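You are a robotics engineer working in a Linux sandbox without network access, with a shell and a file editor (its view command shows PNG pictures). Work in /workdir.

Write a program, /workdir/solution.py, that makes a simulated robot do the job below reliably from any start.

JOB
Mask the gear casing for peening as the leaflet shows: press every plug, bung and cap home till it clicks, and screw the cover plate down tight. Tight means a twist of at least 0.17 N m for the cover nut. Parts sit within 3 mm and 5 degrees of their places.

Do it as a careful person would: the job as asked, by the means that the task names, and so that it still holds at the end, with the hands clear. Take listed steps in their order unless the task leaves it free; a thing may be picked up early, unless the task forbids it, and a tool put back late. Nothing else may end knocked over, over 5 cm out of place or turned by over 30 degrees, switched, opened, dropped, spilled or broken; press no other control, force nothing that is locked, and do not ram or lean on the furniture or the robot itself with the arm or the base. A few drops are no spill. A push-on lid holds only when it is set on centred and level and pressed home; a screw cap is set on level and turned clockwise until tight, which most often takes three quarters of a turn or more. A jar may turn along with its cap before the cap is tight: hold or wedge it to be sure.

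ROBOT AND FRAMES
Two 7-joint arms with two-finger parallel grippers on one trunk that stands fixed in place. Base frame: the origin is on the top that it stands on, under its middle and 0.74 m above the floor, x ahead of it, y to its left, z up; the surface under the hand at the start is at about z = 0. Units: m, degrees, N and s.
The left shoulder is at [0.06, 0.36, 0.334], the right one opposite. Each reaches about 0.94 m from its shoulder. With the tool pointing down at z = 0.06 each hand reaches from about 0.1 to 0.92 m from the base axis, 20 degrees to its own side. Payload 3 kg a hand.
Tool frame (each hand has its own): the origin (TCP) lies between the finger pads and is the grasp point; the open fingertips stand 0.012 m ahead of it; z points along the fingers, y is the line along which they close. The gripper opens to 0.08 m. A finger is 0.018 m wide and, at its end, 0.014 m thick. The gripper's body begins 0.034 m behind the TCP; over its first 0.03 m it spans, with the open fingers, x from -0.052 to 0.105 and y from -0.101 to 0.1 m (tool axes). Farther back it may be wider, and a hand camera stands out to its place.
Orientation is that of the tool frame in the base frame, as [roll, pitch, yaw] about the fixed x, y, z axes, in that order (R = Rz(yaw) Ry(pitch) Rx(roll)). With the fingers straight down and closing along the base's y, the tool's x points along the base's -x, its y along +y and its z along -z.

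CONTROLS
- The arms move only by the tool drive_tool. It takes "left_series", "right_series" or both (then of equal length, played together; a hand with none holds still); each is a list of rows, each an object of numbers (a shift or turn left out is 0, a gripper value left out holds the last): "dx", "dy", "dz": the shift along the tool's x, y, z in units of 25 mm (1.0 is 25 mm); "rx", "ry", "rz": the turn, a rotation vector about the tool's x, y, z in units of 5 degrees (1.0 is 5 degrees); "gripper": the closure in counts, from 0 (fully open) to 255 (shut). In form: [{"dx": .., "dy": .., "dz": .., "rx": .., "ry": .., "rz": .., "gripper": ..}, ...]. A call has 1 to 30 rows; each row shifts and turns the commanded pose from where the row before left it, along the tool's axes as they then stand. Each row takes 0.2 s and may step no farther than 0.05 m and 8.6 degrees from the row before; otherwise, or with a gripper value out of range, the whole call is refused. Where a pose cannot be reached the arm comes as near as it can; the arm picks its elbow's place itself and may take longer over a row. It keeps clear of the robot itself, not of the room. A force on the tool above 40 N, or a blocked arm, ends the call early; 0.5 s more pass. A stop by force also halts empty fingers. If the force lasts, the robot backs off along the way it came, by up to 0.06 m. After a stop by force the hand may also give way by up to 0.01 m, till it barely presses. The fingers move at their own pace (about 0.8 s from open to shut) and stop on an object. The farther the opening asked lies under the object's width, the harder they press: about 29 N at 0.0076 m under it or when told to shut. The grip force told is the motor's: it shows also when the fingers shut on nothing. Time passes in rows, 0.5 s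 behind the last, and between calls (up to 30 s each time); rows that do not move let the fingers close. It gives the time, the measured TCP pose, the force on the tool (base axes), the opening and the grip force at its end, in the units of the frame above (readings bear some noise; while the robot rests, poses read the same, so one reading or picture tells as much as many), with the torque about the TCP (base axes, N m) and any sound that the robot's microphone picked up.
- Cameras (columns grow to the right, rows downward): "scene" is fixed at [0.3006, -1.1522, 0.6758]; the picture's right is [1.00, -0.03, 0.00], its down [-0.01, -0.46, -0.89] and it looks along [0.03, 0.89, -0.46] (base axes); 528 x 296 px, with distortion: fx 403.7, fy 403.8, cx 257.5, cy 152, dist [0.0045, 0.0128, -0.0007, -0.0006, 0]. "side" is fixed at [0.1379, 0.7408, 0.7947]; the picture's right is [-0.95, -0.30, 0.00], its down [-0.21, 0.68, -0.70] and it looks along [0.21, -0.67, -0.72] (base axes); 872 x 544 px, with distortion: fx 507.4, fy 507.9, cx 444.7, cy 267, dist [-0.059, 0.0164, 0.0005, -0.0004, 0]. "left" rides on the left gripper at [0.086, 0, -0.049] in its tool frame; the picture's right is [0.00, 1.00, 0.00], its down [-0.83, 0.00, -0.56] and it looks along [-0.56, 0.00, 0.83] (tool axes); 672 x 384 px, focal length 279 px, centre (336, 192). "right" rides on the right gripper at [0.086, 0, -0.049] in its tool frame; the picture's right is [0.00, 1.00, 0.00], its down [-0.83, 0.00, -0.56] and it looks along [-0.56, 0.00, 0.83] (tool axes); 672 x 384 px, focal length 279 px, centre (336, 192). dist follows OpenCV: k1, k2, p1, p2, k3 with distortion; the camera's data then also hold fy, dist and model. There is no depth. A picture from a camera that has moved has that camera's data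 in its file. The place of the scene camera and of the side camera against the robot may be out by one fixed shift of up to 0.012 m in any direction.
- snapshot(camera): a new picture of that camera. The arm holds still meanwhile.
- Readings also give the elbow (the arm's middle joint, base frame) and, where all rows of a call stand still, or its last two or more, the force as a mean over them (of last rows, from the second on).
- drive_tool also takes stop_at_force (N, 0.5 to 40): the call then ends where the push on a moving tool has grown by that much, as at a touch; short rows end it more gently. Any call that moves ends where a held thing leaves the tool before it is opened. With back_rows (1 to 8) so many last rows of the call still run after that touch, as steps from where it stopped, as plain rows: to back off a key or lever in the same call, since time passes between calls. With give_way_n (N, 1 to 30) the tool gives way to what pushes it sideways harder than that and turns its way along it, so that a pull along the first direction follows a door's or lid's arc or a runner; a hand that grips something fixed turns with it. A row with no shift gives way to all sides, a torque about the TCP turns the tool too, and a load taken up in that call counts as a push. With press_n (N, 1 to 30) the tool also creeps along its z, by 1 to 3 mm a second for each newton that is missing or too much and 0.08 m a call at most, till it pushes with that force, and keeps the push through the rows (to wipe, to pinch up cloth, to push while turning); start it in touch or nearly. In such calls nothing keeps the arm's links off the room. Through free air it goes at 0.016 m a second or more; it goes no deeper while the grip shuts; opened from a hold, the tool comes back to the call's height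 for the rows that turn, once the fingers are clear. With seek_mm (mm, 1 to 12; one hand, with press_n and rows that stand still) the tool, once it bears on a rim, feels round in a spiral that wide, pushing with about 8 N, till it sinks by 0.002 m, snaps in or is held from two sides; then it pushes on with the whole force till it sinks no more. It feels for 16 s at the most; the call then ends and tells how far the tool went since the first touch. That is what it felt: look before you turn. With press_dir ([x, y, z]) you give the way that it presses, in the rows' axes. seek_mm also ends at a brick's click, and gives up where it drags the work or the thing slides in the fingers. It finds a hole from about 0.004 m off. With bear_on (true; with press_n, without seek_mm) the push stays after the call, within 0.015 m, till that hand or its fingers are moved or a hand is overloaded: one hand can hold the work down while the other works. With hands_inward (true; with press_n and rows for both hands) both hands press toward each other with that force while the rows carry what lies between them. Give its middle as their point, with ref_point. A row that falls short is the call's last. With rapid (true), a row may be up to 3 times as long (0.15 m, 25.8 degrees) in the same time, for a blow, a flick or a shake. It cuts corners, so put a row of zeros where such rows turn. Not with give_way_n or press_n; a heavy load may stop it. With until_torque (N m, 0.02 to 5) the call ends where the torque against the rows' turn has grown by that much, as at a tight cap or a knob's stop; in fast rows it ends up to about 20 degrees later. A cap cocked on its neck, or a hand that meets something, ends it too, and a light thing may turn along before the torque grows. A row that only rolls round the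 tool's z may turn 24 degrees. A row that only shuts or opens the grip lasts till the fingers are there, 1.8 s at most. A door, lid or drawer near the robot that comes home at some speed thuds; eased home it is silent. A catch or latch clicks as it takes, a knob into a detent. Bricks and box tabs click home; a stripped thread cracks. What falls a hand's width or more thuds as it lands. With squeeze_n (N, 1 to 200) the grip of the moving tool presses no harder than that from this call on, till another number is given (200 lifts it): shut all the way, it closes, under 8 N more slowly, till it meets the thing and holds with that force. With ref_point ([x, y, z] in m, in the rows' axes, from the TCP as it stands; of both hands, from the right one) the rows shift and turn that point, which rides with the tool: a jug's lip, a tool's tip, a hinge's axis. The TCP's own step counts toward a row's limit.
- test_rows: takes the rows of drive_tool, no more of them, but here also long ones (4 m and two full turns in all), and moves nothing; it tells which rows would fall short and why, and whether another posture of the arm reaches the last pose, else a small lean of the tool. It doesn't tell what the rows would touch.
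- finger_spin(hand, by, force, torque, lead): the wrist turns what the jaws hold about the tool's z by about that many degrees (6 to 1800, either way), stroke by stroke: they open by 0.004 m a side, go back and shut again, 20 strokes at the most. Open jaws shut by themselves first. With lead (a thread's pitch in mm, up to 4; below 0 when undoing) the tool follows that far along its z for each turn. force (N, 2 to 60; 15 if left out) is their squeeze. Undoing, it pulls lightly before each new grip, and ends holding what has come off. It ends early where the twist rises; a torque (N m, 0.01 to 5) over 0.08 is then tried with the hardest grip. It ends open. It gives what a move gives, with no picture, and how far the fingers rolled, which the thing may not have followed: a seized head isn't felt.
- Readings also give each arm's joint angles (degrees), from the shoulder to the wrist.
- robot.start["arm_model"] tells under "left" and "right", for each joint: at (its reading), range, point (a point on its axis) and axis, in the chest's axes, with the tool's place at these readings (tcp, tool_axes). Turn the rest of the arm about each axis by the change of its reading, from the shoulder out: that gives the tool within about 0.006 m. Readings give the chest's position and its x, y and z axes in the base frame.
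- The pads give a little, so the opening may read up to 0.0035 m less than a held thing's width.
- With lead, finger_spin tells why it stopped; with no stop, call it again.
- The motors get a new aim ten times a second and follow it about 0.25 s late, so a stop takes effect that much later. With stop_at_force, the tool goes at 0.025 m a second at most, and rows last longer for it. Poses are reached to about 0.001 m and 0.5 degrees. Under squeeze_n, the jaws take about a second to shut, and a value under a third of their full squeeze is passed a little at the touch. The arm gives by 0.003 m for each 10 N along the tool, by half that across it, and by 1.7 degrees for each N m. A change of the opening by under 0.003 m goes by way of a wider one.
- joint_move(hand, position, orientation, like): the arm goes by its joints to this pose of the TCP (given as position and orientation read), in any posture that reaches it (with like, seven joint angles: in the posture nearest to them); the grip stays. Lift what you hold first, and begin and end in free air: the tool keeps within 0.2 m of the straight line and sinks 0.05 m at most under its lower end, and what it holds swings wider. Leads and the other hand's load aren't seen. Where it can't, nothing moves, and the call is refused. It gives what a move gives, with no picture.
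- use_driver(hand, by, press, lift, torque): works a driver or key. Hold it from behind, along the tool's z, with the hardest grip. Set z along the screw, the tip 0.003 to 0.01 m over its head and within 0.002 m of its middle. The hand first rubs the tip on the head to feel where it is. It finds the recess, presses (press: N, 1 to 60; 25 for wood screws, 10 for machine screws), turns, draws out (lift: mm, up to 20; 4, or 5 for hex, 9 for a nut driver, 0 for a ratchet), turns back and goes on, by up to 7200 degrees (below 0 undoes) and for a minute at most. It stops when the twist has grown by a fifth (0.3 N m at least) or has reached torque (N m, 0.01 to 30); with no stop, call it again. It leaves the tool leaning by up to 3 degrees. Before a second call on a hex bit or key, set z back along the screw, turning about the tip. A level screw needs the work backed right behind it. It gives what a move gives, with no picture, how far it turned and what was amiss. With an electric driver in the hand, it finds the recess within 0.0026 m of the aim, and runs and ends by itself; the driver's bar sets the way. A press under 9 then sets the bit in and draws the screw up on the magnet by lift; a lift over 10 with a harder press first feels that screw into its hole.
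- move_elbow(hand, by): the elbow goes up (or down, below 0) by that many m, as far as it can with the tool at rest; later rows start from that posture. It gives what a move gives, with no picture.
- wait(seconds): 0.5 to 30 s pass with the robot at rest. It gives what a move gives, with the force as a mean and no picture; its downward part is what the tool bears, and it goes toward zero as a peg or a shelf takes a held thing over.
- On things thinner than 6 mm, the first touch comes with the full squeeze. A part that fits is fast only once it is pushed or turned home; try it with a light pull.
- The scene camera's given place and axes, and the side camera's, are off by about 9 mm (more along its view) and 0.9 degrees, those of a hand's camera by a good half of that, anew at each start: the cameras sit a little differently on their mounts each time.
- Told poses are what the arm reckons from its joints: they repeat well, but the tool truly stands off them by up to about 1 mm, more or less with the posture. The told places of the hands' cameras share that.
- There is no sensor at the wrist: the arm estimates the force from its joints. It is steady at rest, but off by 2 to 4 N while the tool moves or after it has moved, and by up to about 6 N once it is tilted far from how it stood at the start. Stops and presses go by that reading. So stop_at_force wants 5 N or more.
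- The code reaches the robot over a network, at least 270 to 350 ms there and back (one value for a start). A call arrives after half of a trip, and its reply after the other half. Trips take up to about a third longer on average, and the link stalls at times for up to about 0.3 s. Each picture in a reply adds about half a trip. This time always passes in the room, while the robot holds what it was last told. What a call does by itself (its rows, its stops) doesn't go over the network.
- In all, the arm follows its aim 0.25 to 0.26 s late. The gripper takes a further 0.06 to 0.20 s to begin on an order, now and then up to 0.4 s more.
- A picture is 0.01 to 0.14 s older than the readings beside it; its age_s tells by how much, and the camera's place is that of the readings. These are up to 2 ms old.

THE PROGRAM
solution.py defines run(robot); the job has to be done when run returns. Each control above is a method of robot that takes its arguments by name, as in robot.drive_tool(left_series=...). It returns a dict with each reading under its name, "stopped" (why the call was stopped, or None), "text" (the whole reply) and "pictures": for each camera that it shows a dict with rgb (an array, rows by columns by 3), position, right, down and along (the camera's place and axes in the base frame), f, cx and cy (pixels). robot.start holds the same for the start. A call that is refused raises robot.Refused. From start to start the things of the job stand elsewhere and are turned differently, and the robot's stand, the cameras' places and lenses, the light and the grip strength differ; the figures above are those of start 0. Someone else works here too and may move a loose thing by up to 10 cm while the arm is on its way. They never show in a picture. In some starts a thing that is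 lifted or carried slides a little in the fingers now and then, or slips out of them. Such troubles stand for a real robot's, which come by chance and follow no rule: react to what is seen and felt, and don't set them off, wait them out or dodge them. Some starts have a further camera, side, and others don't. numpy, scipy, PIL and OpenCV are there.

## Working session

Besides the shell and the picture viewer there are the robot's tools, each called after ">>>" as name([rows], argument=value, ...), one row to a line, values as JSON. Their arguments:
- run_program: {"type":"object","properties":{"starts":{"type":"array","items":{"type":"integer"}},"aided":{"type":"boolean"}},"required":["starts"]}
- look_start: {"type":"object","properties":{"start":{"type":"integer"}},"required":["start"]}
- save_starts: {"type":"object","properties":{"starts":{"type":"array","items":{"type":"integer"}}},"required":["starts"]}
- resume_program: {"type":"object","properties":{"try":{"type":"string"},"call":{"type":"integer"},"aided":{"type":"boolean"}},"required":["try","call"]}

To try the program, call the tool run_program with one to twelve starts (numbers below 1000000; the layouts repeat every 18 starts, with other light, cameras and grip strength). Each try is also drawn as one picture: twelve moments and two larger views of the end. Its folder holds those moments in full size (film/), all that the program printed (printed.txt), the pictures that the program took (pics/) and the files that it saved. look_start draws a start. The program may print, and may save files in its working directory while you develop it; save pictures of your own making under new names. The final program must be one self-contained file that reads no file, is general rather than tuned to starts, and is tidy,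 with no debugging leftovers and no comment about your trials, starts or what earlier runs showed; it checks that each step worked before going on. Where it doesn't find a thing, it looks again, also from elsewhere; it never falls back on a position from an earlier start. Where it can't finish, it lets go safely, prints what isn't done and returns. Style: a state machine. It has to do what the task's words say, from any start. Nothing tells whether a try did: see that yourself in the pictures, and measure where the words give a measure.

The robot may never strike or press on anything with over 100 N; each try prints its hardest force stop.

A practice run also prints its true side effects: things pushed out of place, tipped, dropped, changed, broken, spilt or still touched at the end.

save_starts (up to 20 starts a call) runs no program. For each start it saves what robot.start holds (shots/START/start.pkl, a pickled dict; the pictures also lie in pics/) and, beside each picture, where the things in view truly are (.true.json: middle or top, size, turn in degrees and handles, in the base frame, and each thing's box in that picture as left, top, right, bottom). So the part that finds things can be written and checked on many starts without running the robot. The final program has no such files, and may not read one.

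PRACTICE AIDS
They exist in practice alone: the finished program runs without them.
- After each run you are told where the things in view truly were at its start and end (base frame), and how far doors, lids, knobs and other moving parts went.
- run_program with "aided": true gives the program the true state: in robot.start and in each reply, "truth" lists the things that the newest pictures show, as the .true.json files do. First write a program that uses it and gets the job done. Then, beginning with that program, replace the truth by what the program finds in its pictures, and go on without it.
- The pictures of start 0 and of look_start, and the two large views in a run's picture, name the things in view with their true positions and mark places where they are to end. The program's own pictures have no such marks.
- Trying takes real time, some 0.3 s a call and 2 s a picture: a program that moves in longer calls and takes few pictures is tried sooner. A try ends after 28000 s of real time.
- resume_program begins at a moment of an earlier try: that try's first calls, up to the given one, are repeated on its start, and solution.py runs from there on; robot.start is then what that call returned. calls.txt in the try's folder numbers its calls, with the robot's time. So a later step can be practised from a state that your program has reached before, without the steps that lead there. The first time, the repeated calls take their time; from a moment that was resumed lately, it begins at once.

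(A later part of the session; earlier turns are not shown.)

View /workdir/v/g0.png

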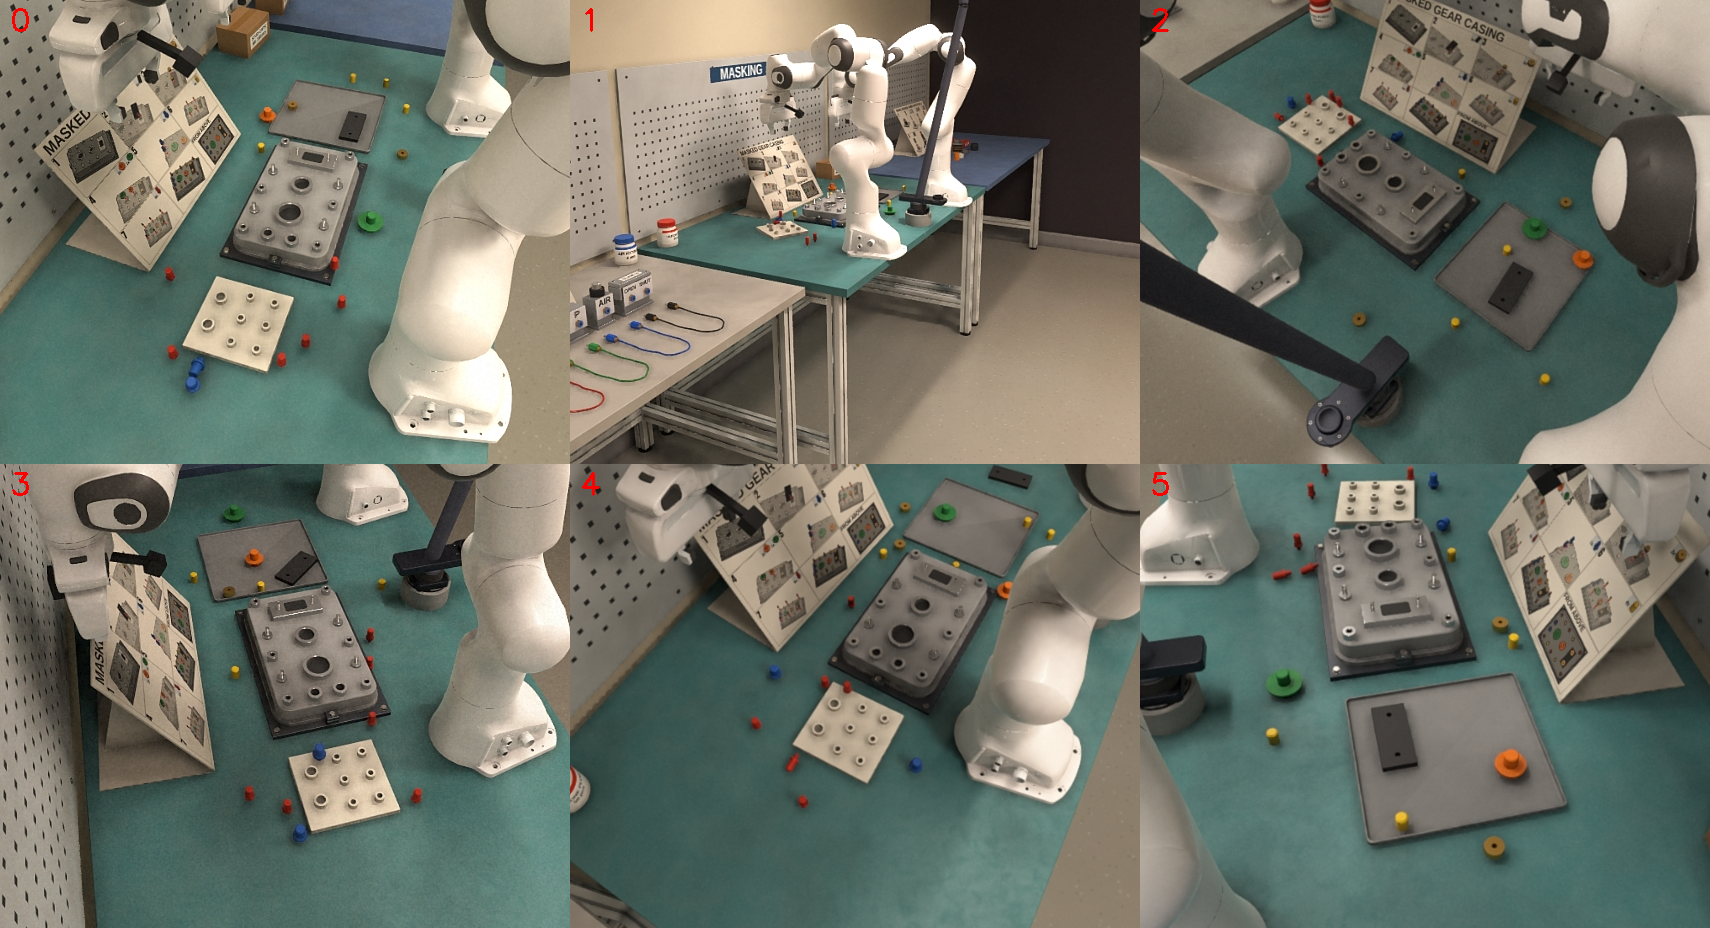

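View /workdir/v/g1.png

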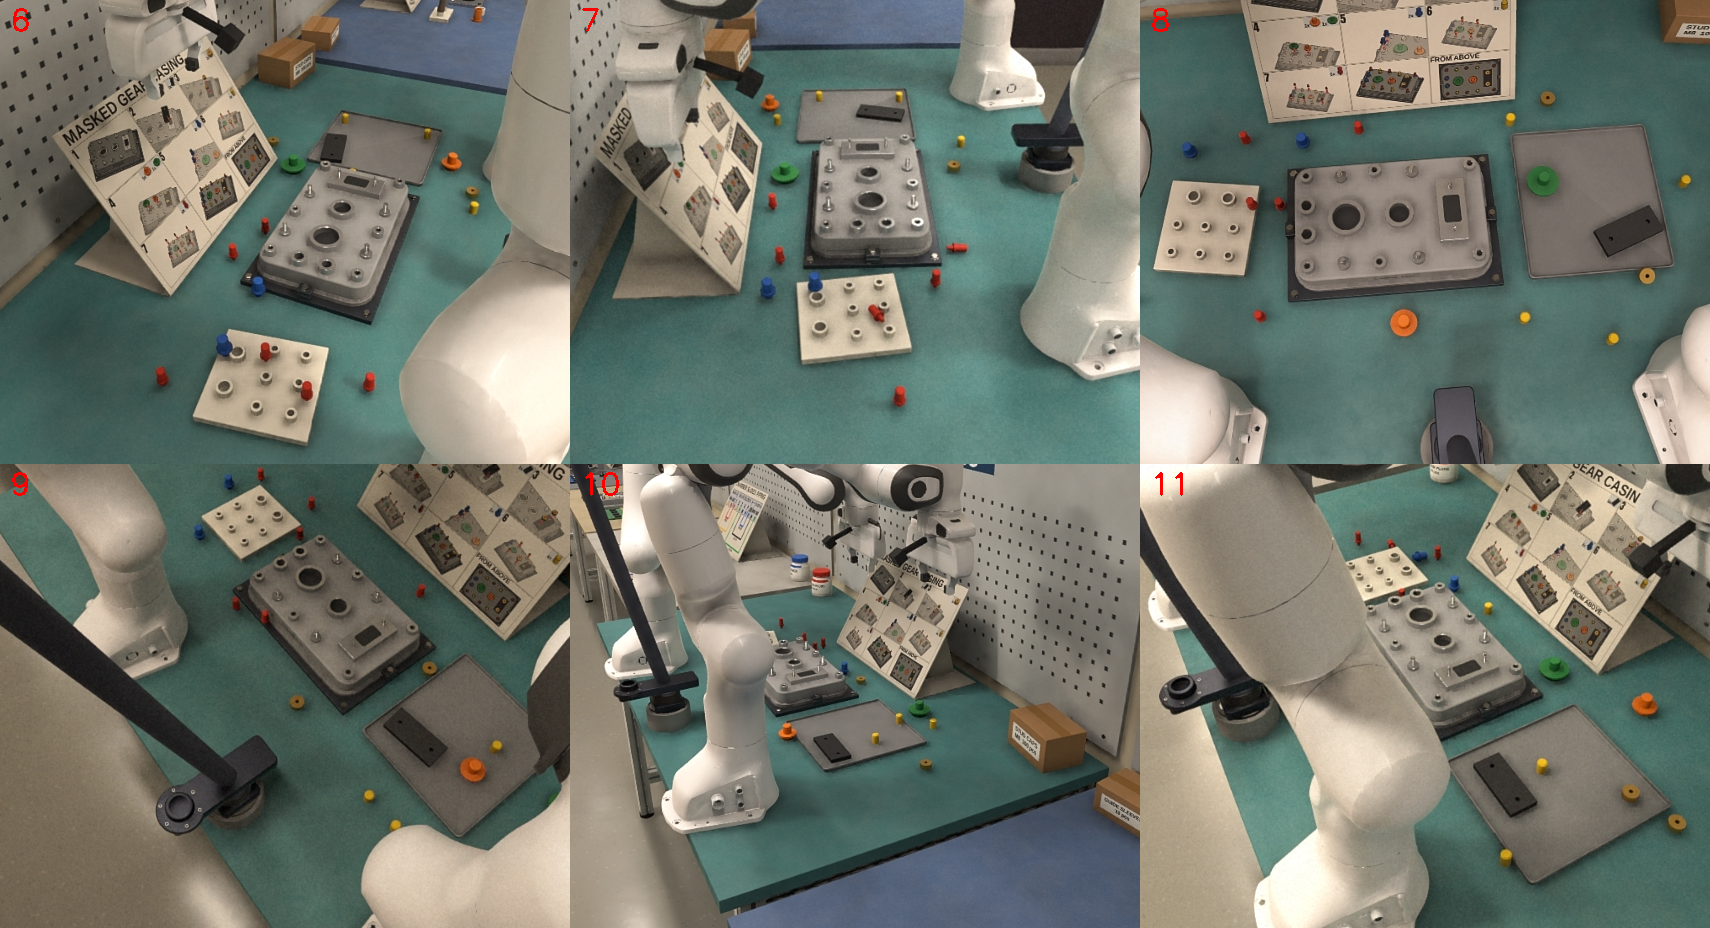

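View /workdir/v/g2.png

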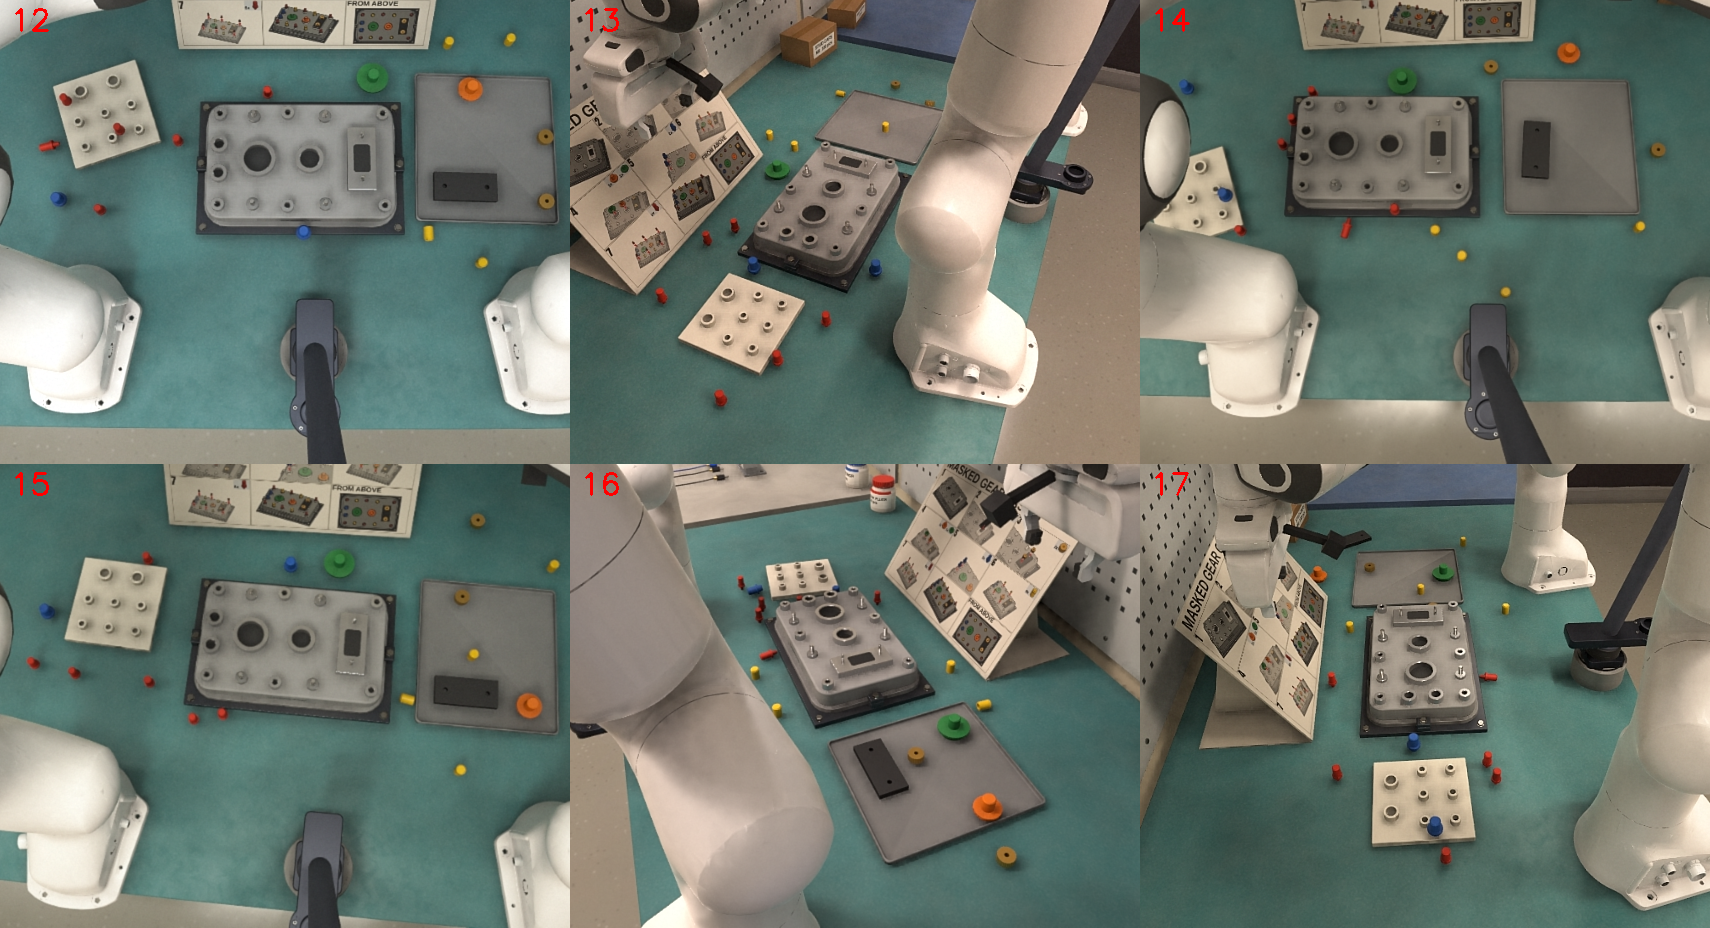

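```bash
cd /workdir; cat > base.py <<'E'
import numpy as np, pickle, time
from scipy.spatial.transform import Rotation as Rot
def R_of(o): return Rot.from_euler('xyz',o,degrees=True).as_matrix()
def o_of(R): return [float(v) for v in Rot.from_matrix(R).as_euler('xyz',degrees=True)]
def Rz(a): return Rot.from_euler('z',a,degrees=True).as_matrix()
def Ry(a): return Rot.from_euler('y',a,degrees=True).as_matrix()
def Rx(a): return Rot.from_euler('x',a,degrees=True).as_matrix()
DOWN=np.diag([-1.,1,-1])
def down(yaw=0,tilt=0): return Rz(yaw)@DOWN@Ry(tilt)
class B:
    def __init__(s,robot):
        s.r=robot; s.last=dict(robot.start); s.log=[]
    def up(s,x,show=False):
        s.last.update(x)
        if show: print(x['text'])
        return x
    def pose(s,h): return np.array(s.last[h+'_position']),R_of(s.last[h+'_orientation'])
    def rows(s,h,p,R,step=0.04,ang=8,g=None):
        p0,R0=s.pose(h)
        rv=Rot.from_matrix(R0.T@R).as_rotvec()
        n=int(max(1,np.ceil(np.linalg.norm(p-p0)/step),np.ceil(np.degrees(np.linalg.norm(rv))/ang)))
        out=[];Rc=R0
        for i in range(n):
            d=Rc.T@(p-p0)/n/0.025; w=np.degrees(rv)/n/5
            row=dict(dx=d[0],dy=d[1],dz=d[2],rx=w[0],ry=w[1],rz=w[2])
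            row={k:float(v) for k,v in row.items()}
            if g is not None: row['gripper']=g
            out.append(row); Rc=Rc@Rot.from_rotvec(rv/n).as_matrix()
        return out
    def go(s,h,p,R,step=0.04,ang=8,g=None,show=False,**k):
        p=np.array(p,float)
        rows=s.rows(h,p,R,step,ang,g)
        for i in range(0,len(rows),30):
            x=s.up(s.r.drive_tool(**{h+'_series':rows[i:i+30]},**k),show)
            if x['stopped']: print('STOP',x['stopped']); break
        p1,R1=s.pose(h)
        print(h,'go',np.round(p,4),'err',np.round((p1-p)*1000,1),round(np.degrees(Rot.from_matrix(R1.T@R).magnitude()),2),'t',x['t'],list(x['pictures']),s.last[h+'_joint angles'])
        return x
    def snap(s,c):
        x=s.up(s.r.snapshot(camera=c))
        d={k:v for k,v in s.last.items() if k not in('pictures','arm_model')}; d['pic']=x['pictures'][c]; d['cam']=c
        s.log.append(d); return x
    def save(s,n='log.pkl'): pickle.dump(s.log,open(n,'wb'))
E
cat base.py > solution.py; cat >> solution.py <<'E'
def run(robot):
    b=B(robot)
    print([m for m in dir(robot) if not m.startswith('_')])
    print(robot.start.get('truth'))
    b.go('left',[0.35,0.42,0.33],down(0),show=True)
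    b.go('right',[0.35,-0.15,0.3],down(0,0))
    x=b.snap('right'); print(x['text']); print(x.get('truth'))
    b.go('right',[0.40,0.0,0.25],down(0,20))
    b.snap('right')
    b.go('right',[0.42,0.03,0.16],down(0,20))
    b.snap('right')
    b.go('right',[0.36,0.03,0.14],down(0,0))
    b.snap('right')
    b.go('right',[0.36,-0.04,0.12],down(0,0))
    b.snap('right')
    b.go('right',[0.36,-0.04,0.14],down(60,0))
    b.snap('right')
    b.go('right',[0.36,0.03,0.14],down(-60,0))
    b.snap('right')
    b.go('right',[0.36,0.03,0.2],down(0,0))
    b.go('right',[0.45,0.1,0.2],down(0,-20))
    b.snap('right')
    b.go('right',[0.35,-0.25,0.3],down(0,0))
    b.go('left',[0.39,0.455,0.07],down(0))
    x=b.snap('left')
    b.go('left',[0.39,0.455,0.07],down(-70))
    x=b.snap('left')
    b.snap('side'); b.snap('scene')
    b.save()
E
```

```text
(no output)
```

>>> run_program(starts=[0], aided=true)

```text
start 0: the program ran to its end; ended at 34 s after 25 calls; force stops 0; side effects: none; picture: runs/002_start0/film.png
truly, at the start (base frame, m): cover plate middle [0.292, -0.215, 0.009], turned 0.0 degrees; small plug middle [0.268, 0.404, 0.017], turned -66.0 degrees; small plug middle [0.515, 0.31, 0.017], turned -19.0 degrees; small plug middle [0.24, 0.361, 0.017], turned -151.0 degrees; small plug middle [0.441, 0.446, 0.017], turned -55.0 degrees; small plug middle [0.232, 0.203, 0.027], turned -162.0 degrees; small plug middle [0.201, 0.272, 0.017], turned -108.0 degrees; wide plug middle [0.388, 0.484, 0.017], turned 171.0 degrees; wide plug middle [0.394, 0.455, 0.013], turned 74.0 degrees; large bung middle [0.191, 0.071, 0.017], turned -43.0 degrees; small bung middle [0.502, -0.188, 0.017], turned -125.0 degrees; stud cap middle [0.179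, -0.321, 0.011], turned -56.0 degrees; stud cap middle [0.337, -0.414, 0.011], turned -68.0 degrees; stud cap middle [0.477, -0.073, 0.011], turned 33.0 degrees; stud cap middle [0.247, -0.417, 0.011], turned -49.0 degrees; cover nut middle [0.161, -0.149, 0.008], turned -14.0 degrees
truly, at the end (base frame, m): cover plate middle [0.292, -0.215, 0.009], turned 0.0 degrees; small plug middle [0.268, 0.404, 0.017], turned -66.0 degrees; small plug middle [0.515, 0.31, 0.017], turned -19.0 degrees; small plug middle [0.24, 0.361, 0.017], turned -151.0 degrees; small plug middle [0.441, 0.446, 0.017], turned -55.0 degrees; small plug middle [0.232, 0.203, 0.027], turned -162.0 degrees; small plug middle [0.201, 0.272, 0.017], turned -108.0 degrees; wide plug middle [0.388, 0.484, 0.017], turned 171.0 degrees; wide plug middle [0.394, 0.455, 0.013], turned 74.0 degrees; large bung middle [0.191, 0.071, 0.017], turned -43.0 degrees; small bung middle [0.502, -0.188, 0.017], turned -125.0 degrees; stud cap middle [0.179, -0.321, 0.011], turned -56.0 degrees; stud cap middle [0.337, -0.414, 0.011], turned -68.0 degrees; stud cap middle [0.477, -0.073, 0.011], turned 33.0 degrees; stud cap middle [0.247, -0.417, 0.011], turned -49.0 degrees; cover nut middle [0.161, -0.149, 0.008], turned -14.0 degrees
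 0.033], 'yaw': -108.0, 'tilt': 0, 'foot_top_z': [0.0, 0.033]}, {'name': 'wide plug', 'centre': [0.388, 0.484, 0.017], 'size': [0.023, 0.023, 0.033], 'yaw': 171.0, 'tilt': 8, 'foot_top_z': [-0.001, 0.036]}, {'name': 'wide plug', 'centre': [0.394, 0.455, 0.013], 'size': [0.023, 0.023, 0.033], 'yaw': 74.0, 'tilt': 74, 'foot_top_z': [-0.004, 0.029]}, {'name': 'large bung', 'centre': [0.191, 0.071, 0.017], 'size': [0.052, 0.052, 0.033], 'yaw': -43.0, 'tilt': 0, 'foot_top_z': [0.0, 0.033]}, {'name': 'small bung', 'centre': [0.502, -0.188, 0.017], 'size': [0.04, 0.04, 0.033], 'yaw': -125.0, 'tilt': 0, 'foot_top_z': [0.0, 0.033]}, {'name': 'stud cap', 'centre': [0.179, -0.321, 0.011], 'size': [0.015, 0.015, 0.022], 'yaw': -56.0, 'tilt': 0, 'foot_top_z': [0.0, 0.022]}, {'name': 'stud cap', 'centre': [0.337, -0.414, 0.011], 'size': [0.015, 0.015, 0.022], 'yaw': -68.0, 'tilt': 0, 'foot_top_z': [0.0, 0.022]}, {'name': 'stud cap', 'centre': [0.477, -0.073, 0.011], 'size': [0.015, 0.015, 0.022], 'yaw': 33.0, 'tilt': 0, 'foot_top_z': [0.0, 0.022]}, {'name': 'stud cap', 'centre': [0.247, -0.417, 0.011], 'size': [0.015, 0.015, 0.022], 'yaw': -49.0, 'tilt': 0, 'foot_top_z': [0.0, 0.022]}, {'name': 'cover nut', 'centre': [0.161, -0.149, 0.008], 'size': [0.025, 0.025, 0.015], 'yaw': -14.0, 'tilt': 0, 'foot_top_z': [0.0, 0.015]}]
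right go [0.4  0.   0.25] err [ 0.2  1.1 -0.4] 0.51 t 6.4 [] [24.3, 5.6, 18.1, 122.9, 12.9, 67.8, 36.0]
right go [0.42 0.03 0.16] err [0.9 0.3 0.1] 0.14 t 8.3 [] [26.3, 19.4, 17.8, 119.2, 9.4, 57.3, 37.7]
right go [0.36 0.03 0.14] err [-0.6 -0.8 -0.3] 0.51 t 10.2 [] [35.3, 9.7, 16.6, 139.6, -5.6, 30.7, 56.6]
right go [ 0.36 -0.04  0.12] err [ 0.1 -0.6  0.3] 0.25 t 11.9 [] [31.1, 5.9, 15.1, 149.2, -3.3, 25.4, 49.0]
right go [ 0.36 -0.04  0.14] err [-0.1  1.3  0.2] 0.3 t 14.8 [] [27.2, 2.7, 19.5, 149.1, -1.9, 28.4, -11.9]
right go [0.36 0.03 0.14] err [ 0.8 -0.3 -0.1] 0.5 t 19.3 [] [39.8, 9.8, 12.2, 139.0, -3.9, 31.5, 115.6]
right go [0.36 0.03 0.2 ] err [-0.3 -0.1 -0.2] 0.42 t 22.1 [] [35.2, 2.0, 17.3, 137.9, -0.9, 40.3, 52.7]
right go [0.45 0.1  0.2 ] err [ 0.1 -0.3  1.2] 0.52 t 23.6 [] [40.6, 15.2, 11.1, 122.8, -34.4, 34.1, 79.0]
right go [ 0.35 -0.25  0.3 ] err [ 1.1 -0.2 -1.3] 0.46 t 26.8 [] [29.3, -42.9, -8.7, 161.9, -6.4, 60.5, 25.8]
left go [0.39  0.455 0.07 ] err [-0.4  0.3  0.2] 0.17 t 29.0 [] [-1.5, 5.0, -12.8, 165.3, 7.0, 10.0, -21.2]
left go [0.39  0.455 0.07 ] err [ 0.2 -0.4  0.2] 0.22 t 32.1 [] [-12.4, 5.0, -3.2, 165.3, 0.8, 9.7, -86.6]
```

```bash
cd /workdir; ls runs/002_start0 runs/002_start0/*/; cut -c1-400 runs/002_start0/printed.txt | head -60; cat runs/002_start0/calls.txt | head -8 | cut -c1-200
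```

```text
runs/002_start0:
calls.txt
film
film.png
log.pkl
pics
printed.txt
solution.py

runs/002_start0/film/:
00_0s.png
01_6s.png
02_6s.png
03_12s.png
04_19s.png
05_19s.png
06_27s.png
07_27s.png
08_32s.png
09_33s.png
10_33s.png
11_34s.png

runs/002_start0/pics/:
000_left.json
000_left.png
000_right.json
000_right.png
000_scene.json
000_scene.png
000_side.json
000_side.png
003_right.json
003_right.png
006_right.json
006_right.png
008_right.json
008_right.png
010_right.json
010_right.png
013_right.json
013_right.png
015_right.json
015_right.png
018_right.json
018_right.png
021_right.json
021_right.png
025_left.json
025_left.png
028_left.json
028_left.png
029_side.json
029_side.png
030_scene.json
030_scene.png
['Refused', 'start']
[{'name': 'cover plate', 'centre': [0.292, -0.215, 0.009], 'size': [0.046, 0.102, 0.01], 'yaw': 0.0, 'tilt': 0, 'foot_top_z': [0.004, 0.014]}, {'name': 'small plug', 'centre': [0.268, 0.404, 0.017], 'size': [0.016, 0.016, 0.033], 'yaw': -66.0, 'tilt': 0, 'foot_top_z': [0.0, 0.033]}, {'name': 'small plug', 'centre': [0.515, 0.31, 0.017], 'size': [0.016, 0.016, 0.033], 'yaw': -19.0, 'tilt': 0, 'foot
t: 2.1
left_position: [0.3492, 0.4204, 0.3301]
left_orientation: [-179.9, 0.2, 180.0]
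left_ft_force: [0.7, -0.4, 1.9]
left_torque: [0.15, -0.07, 0.13]
left_gripper_width: 0.0799
left_gripper_force: 0.0
left_joint angles: [-4.0, -48.4, -7.3, 160.3, -5.7, 67.7, -6.7]
left_elbow: [-0.1219, 0.358, 0.605]
right_position: [0.5734, -0.2029, 0.2781]
right_orientation: [-180.0, 0.0, 180.0]
right_ft_force: [-0.5, 1.2, 0.0]
right_torque: [-0.13, 0.0, -0.1]
right_gripper_width: 0.0799
right_gripper_force: 0.1
right_joint angles: [12.4, 1.6, 4.7, 124.9, -0.2, 53.4, 17.1]
right_elbow: [0.1479, -0.3339, 0.6481]
left joints allow a turn about the tool's z of: [250.0, -190.0]
chest position: [0.0001, -0.0001, 0.3339]
chest axes: [[1.0, 0.0, 0.0], [0.0, 1.0, 0.0], [0.0, 0.0, 1.0]]
left go [0.35 0.42 0.33] err [-0.8  0.4  0.1] 0.22 t 2.1 [] [-4.0, -48.4, -7.3, 160.3, -5.7, 67.7, -6.7]
right go [ 0.35 -0.15  0.3 ] err [-0.4 -0.5 -0.3] 0.32 t 4.1 [] [22.1, -33.1, 13.6, 154.9, 8.5, 57.4, 29.0]
taken
[{'name': 'cover plate', 'centre': [0.292, -0.215, 0.009], 'size': [0.046, 0.102, 0.01], 'yaw': 0.0, 'tilt': 0, 'foot_top_z': [0.004, 0.014]}, {'name': 'small plug', 'centre': [0.268, 0.404, 0.017], 'size': [0.016, 0.016, 0.033], 'yaw': -66.0, 'tilt': 0, 'foot_top_z': [0.0, 0.033]}, {'name': 'small plug', 'centre': [0.515, 0.31, 0.017], 'size': [0.016, 0.016, 0.033], 'yaw': -19.0, 'tilt': 0, 'foot
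right go [0.4  0.   0.25] err [ 0.2  1.1 -0.4] 0.51 t 6.4 [] [24.3, 5.6, 18.1, 122.9, 12.9, 67.8, 36.0]
right go [0.42 0.03 0.16] err [0.9 0.3 0.1] 0.14 t 8.3 [] [26.3, 19.4, 17.8, 119.2, 9.4, 57.3, 37.7]
right go [0.36 0.03 0.14] err [-0.6 -0.8 -0.3] 0.51 t 10.2 [] [35.3, 9.7, 16.6, 139.6, -5.6, 30.7, 56.6]
right go [ 0.36 -0.04  0.12] err [ 0.1 -0.6  0.3] 0.25 t 11.9 [] [31.1, 5.9, 15.1, 149.2, -3.3, 25.4, 49.0]
right go [ 0.36 -0.04  0.14] err [-0.1  1.3  0.2] 0.3 t 14.8 [] [27.2, 2.7, 19.5, 149.1, -1.9, 28.4, -11.9]
right go [0.36 0.03 0.14] err [ 0.8 -0.3 -0.1] 0.5 t 19.3 [] [39.8, 9.8, 12.2, 139.0, -3.9, 31.5, 115.6]
right go [0.36 0.03 0.2 ] err [-0.3 -0.1 -0.2] 0.42 t 22.1 [] [35.2, 2.0, 17.3, 137.9, -0.9, 40.3, 52.7]
right go [0.45 0.1  0.2 ] err [ 0.1 -0.3  1.2] 0.52 t 23.6 [] [40.6, 15.2, 11.1, 122.8, -34.4, 34.1, 79.0]
right go [ 0.35 -0.25  0.3 ] err [ 1.1 -0.2 -1.3] 0.46 t 26.8 [] [29.3, -42.9, -8.7, 161.9, -6.4, 60.5, 25.8]
left go [0.39  0.455 0.07 ] err [-0.4  0.3  0.2] 0.17 t 29.0 [] [-1.5, 5.0, -12.8, 165.3, 7.0, 10.0, -21.2]
left go [0.39  0.455 0.07 ] err [ 0.2 -0.4  0.2] 0.22 t 32.1 [] [-12.4, 5.0, -3.2, 165.3, 0.8, 9.7, -86.6]
1 2.1 s drive_tool
2 4.1 s drive_tool
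3 4.4 s snapshot
4 6.4 s drive_tool
5 6.7 s snapshot
6 8.3 s drive_tool
7 8.6 s snapshot
8 10.2 s drive_tool
```

View /workdir/runs/002_start0/film.png

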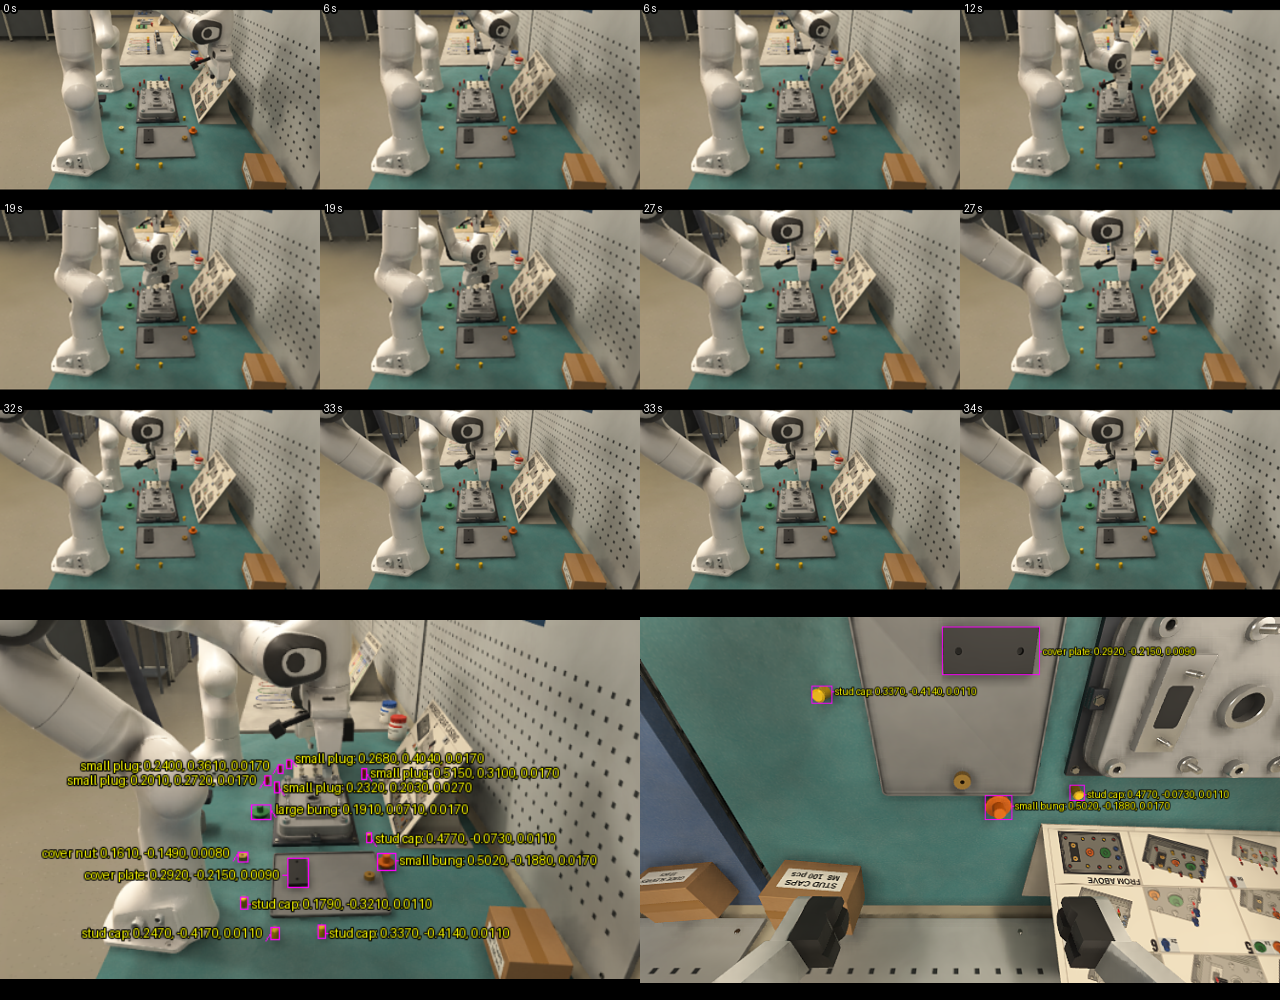

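```bash
cd /workdir; cat > mont.py <<'E'
import sys,cv2,numpy as np,os
def mont(files,out,cols=2,scale=1.0,crop=None,label=True):
    ims=[]
    for f in files:
        a=cv2.imread(f) if isinstance(f,str) else f
        if crop: a=a[crop[1]:crop[3],crop[0]:crop[2]]
        if scale!=1: a=cv2.resize(a,None,fx=scale,fy=scale,interpolation=cv2.INTER_CUBIC if scale>1 else cv2.INTER_AREA)
        a=np.ascontiguousarray(a)
        if isinstance(f,str) and label: cv2.putText(a,os.path.basename(f)[:-4],(4,16),0,0.5,(255,0,255),1)
        ims.append(a)
    h=max(a.shape[0] for a in ims);w=max(a.shape[1] for a in ims)
    ims=[cv2.copyMakeBorder(a,0,h-a.shape[0]+2,0,w-a.shape[1]+2,0) for a in ims]
    while len(ims)%cols: ims.append(np.zeros_like(ims[0]))
    cv2.imwrite(out,np.vstack([np.hstack(ims[i:i+cols]) for i in range(0,len(ims),cols)]))
if __name__=='__main__':
    import argparse
    p=argparse.ArgumentParser();p.add_argument('f',nargs='+');p.add_argument('-o',default='v/m.png');p.add_argument('-c',type=int,default=2);p.add_argument('-s',type=float,default=1);p.add_argument('-r',type=int,nargs=4)
    a=p.parse_args();mont(a.f,a.o,a.c,a.s,a.r)
E
cd runs/002_start0/pics; python3 /workdir/mont.py 003_right.png 006_right.png 008_right.png 010_right.png 013_right.png 015_right.png 018_right.png 021_right.png -o /workdir/v/m.png; python3 /workdir/mont.py 025_left.png 028_left.png -c 1 -s 2 -o /workdir/v/m2.png
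```

```text
(no output)
```

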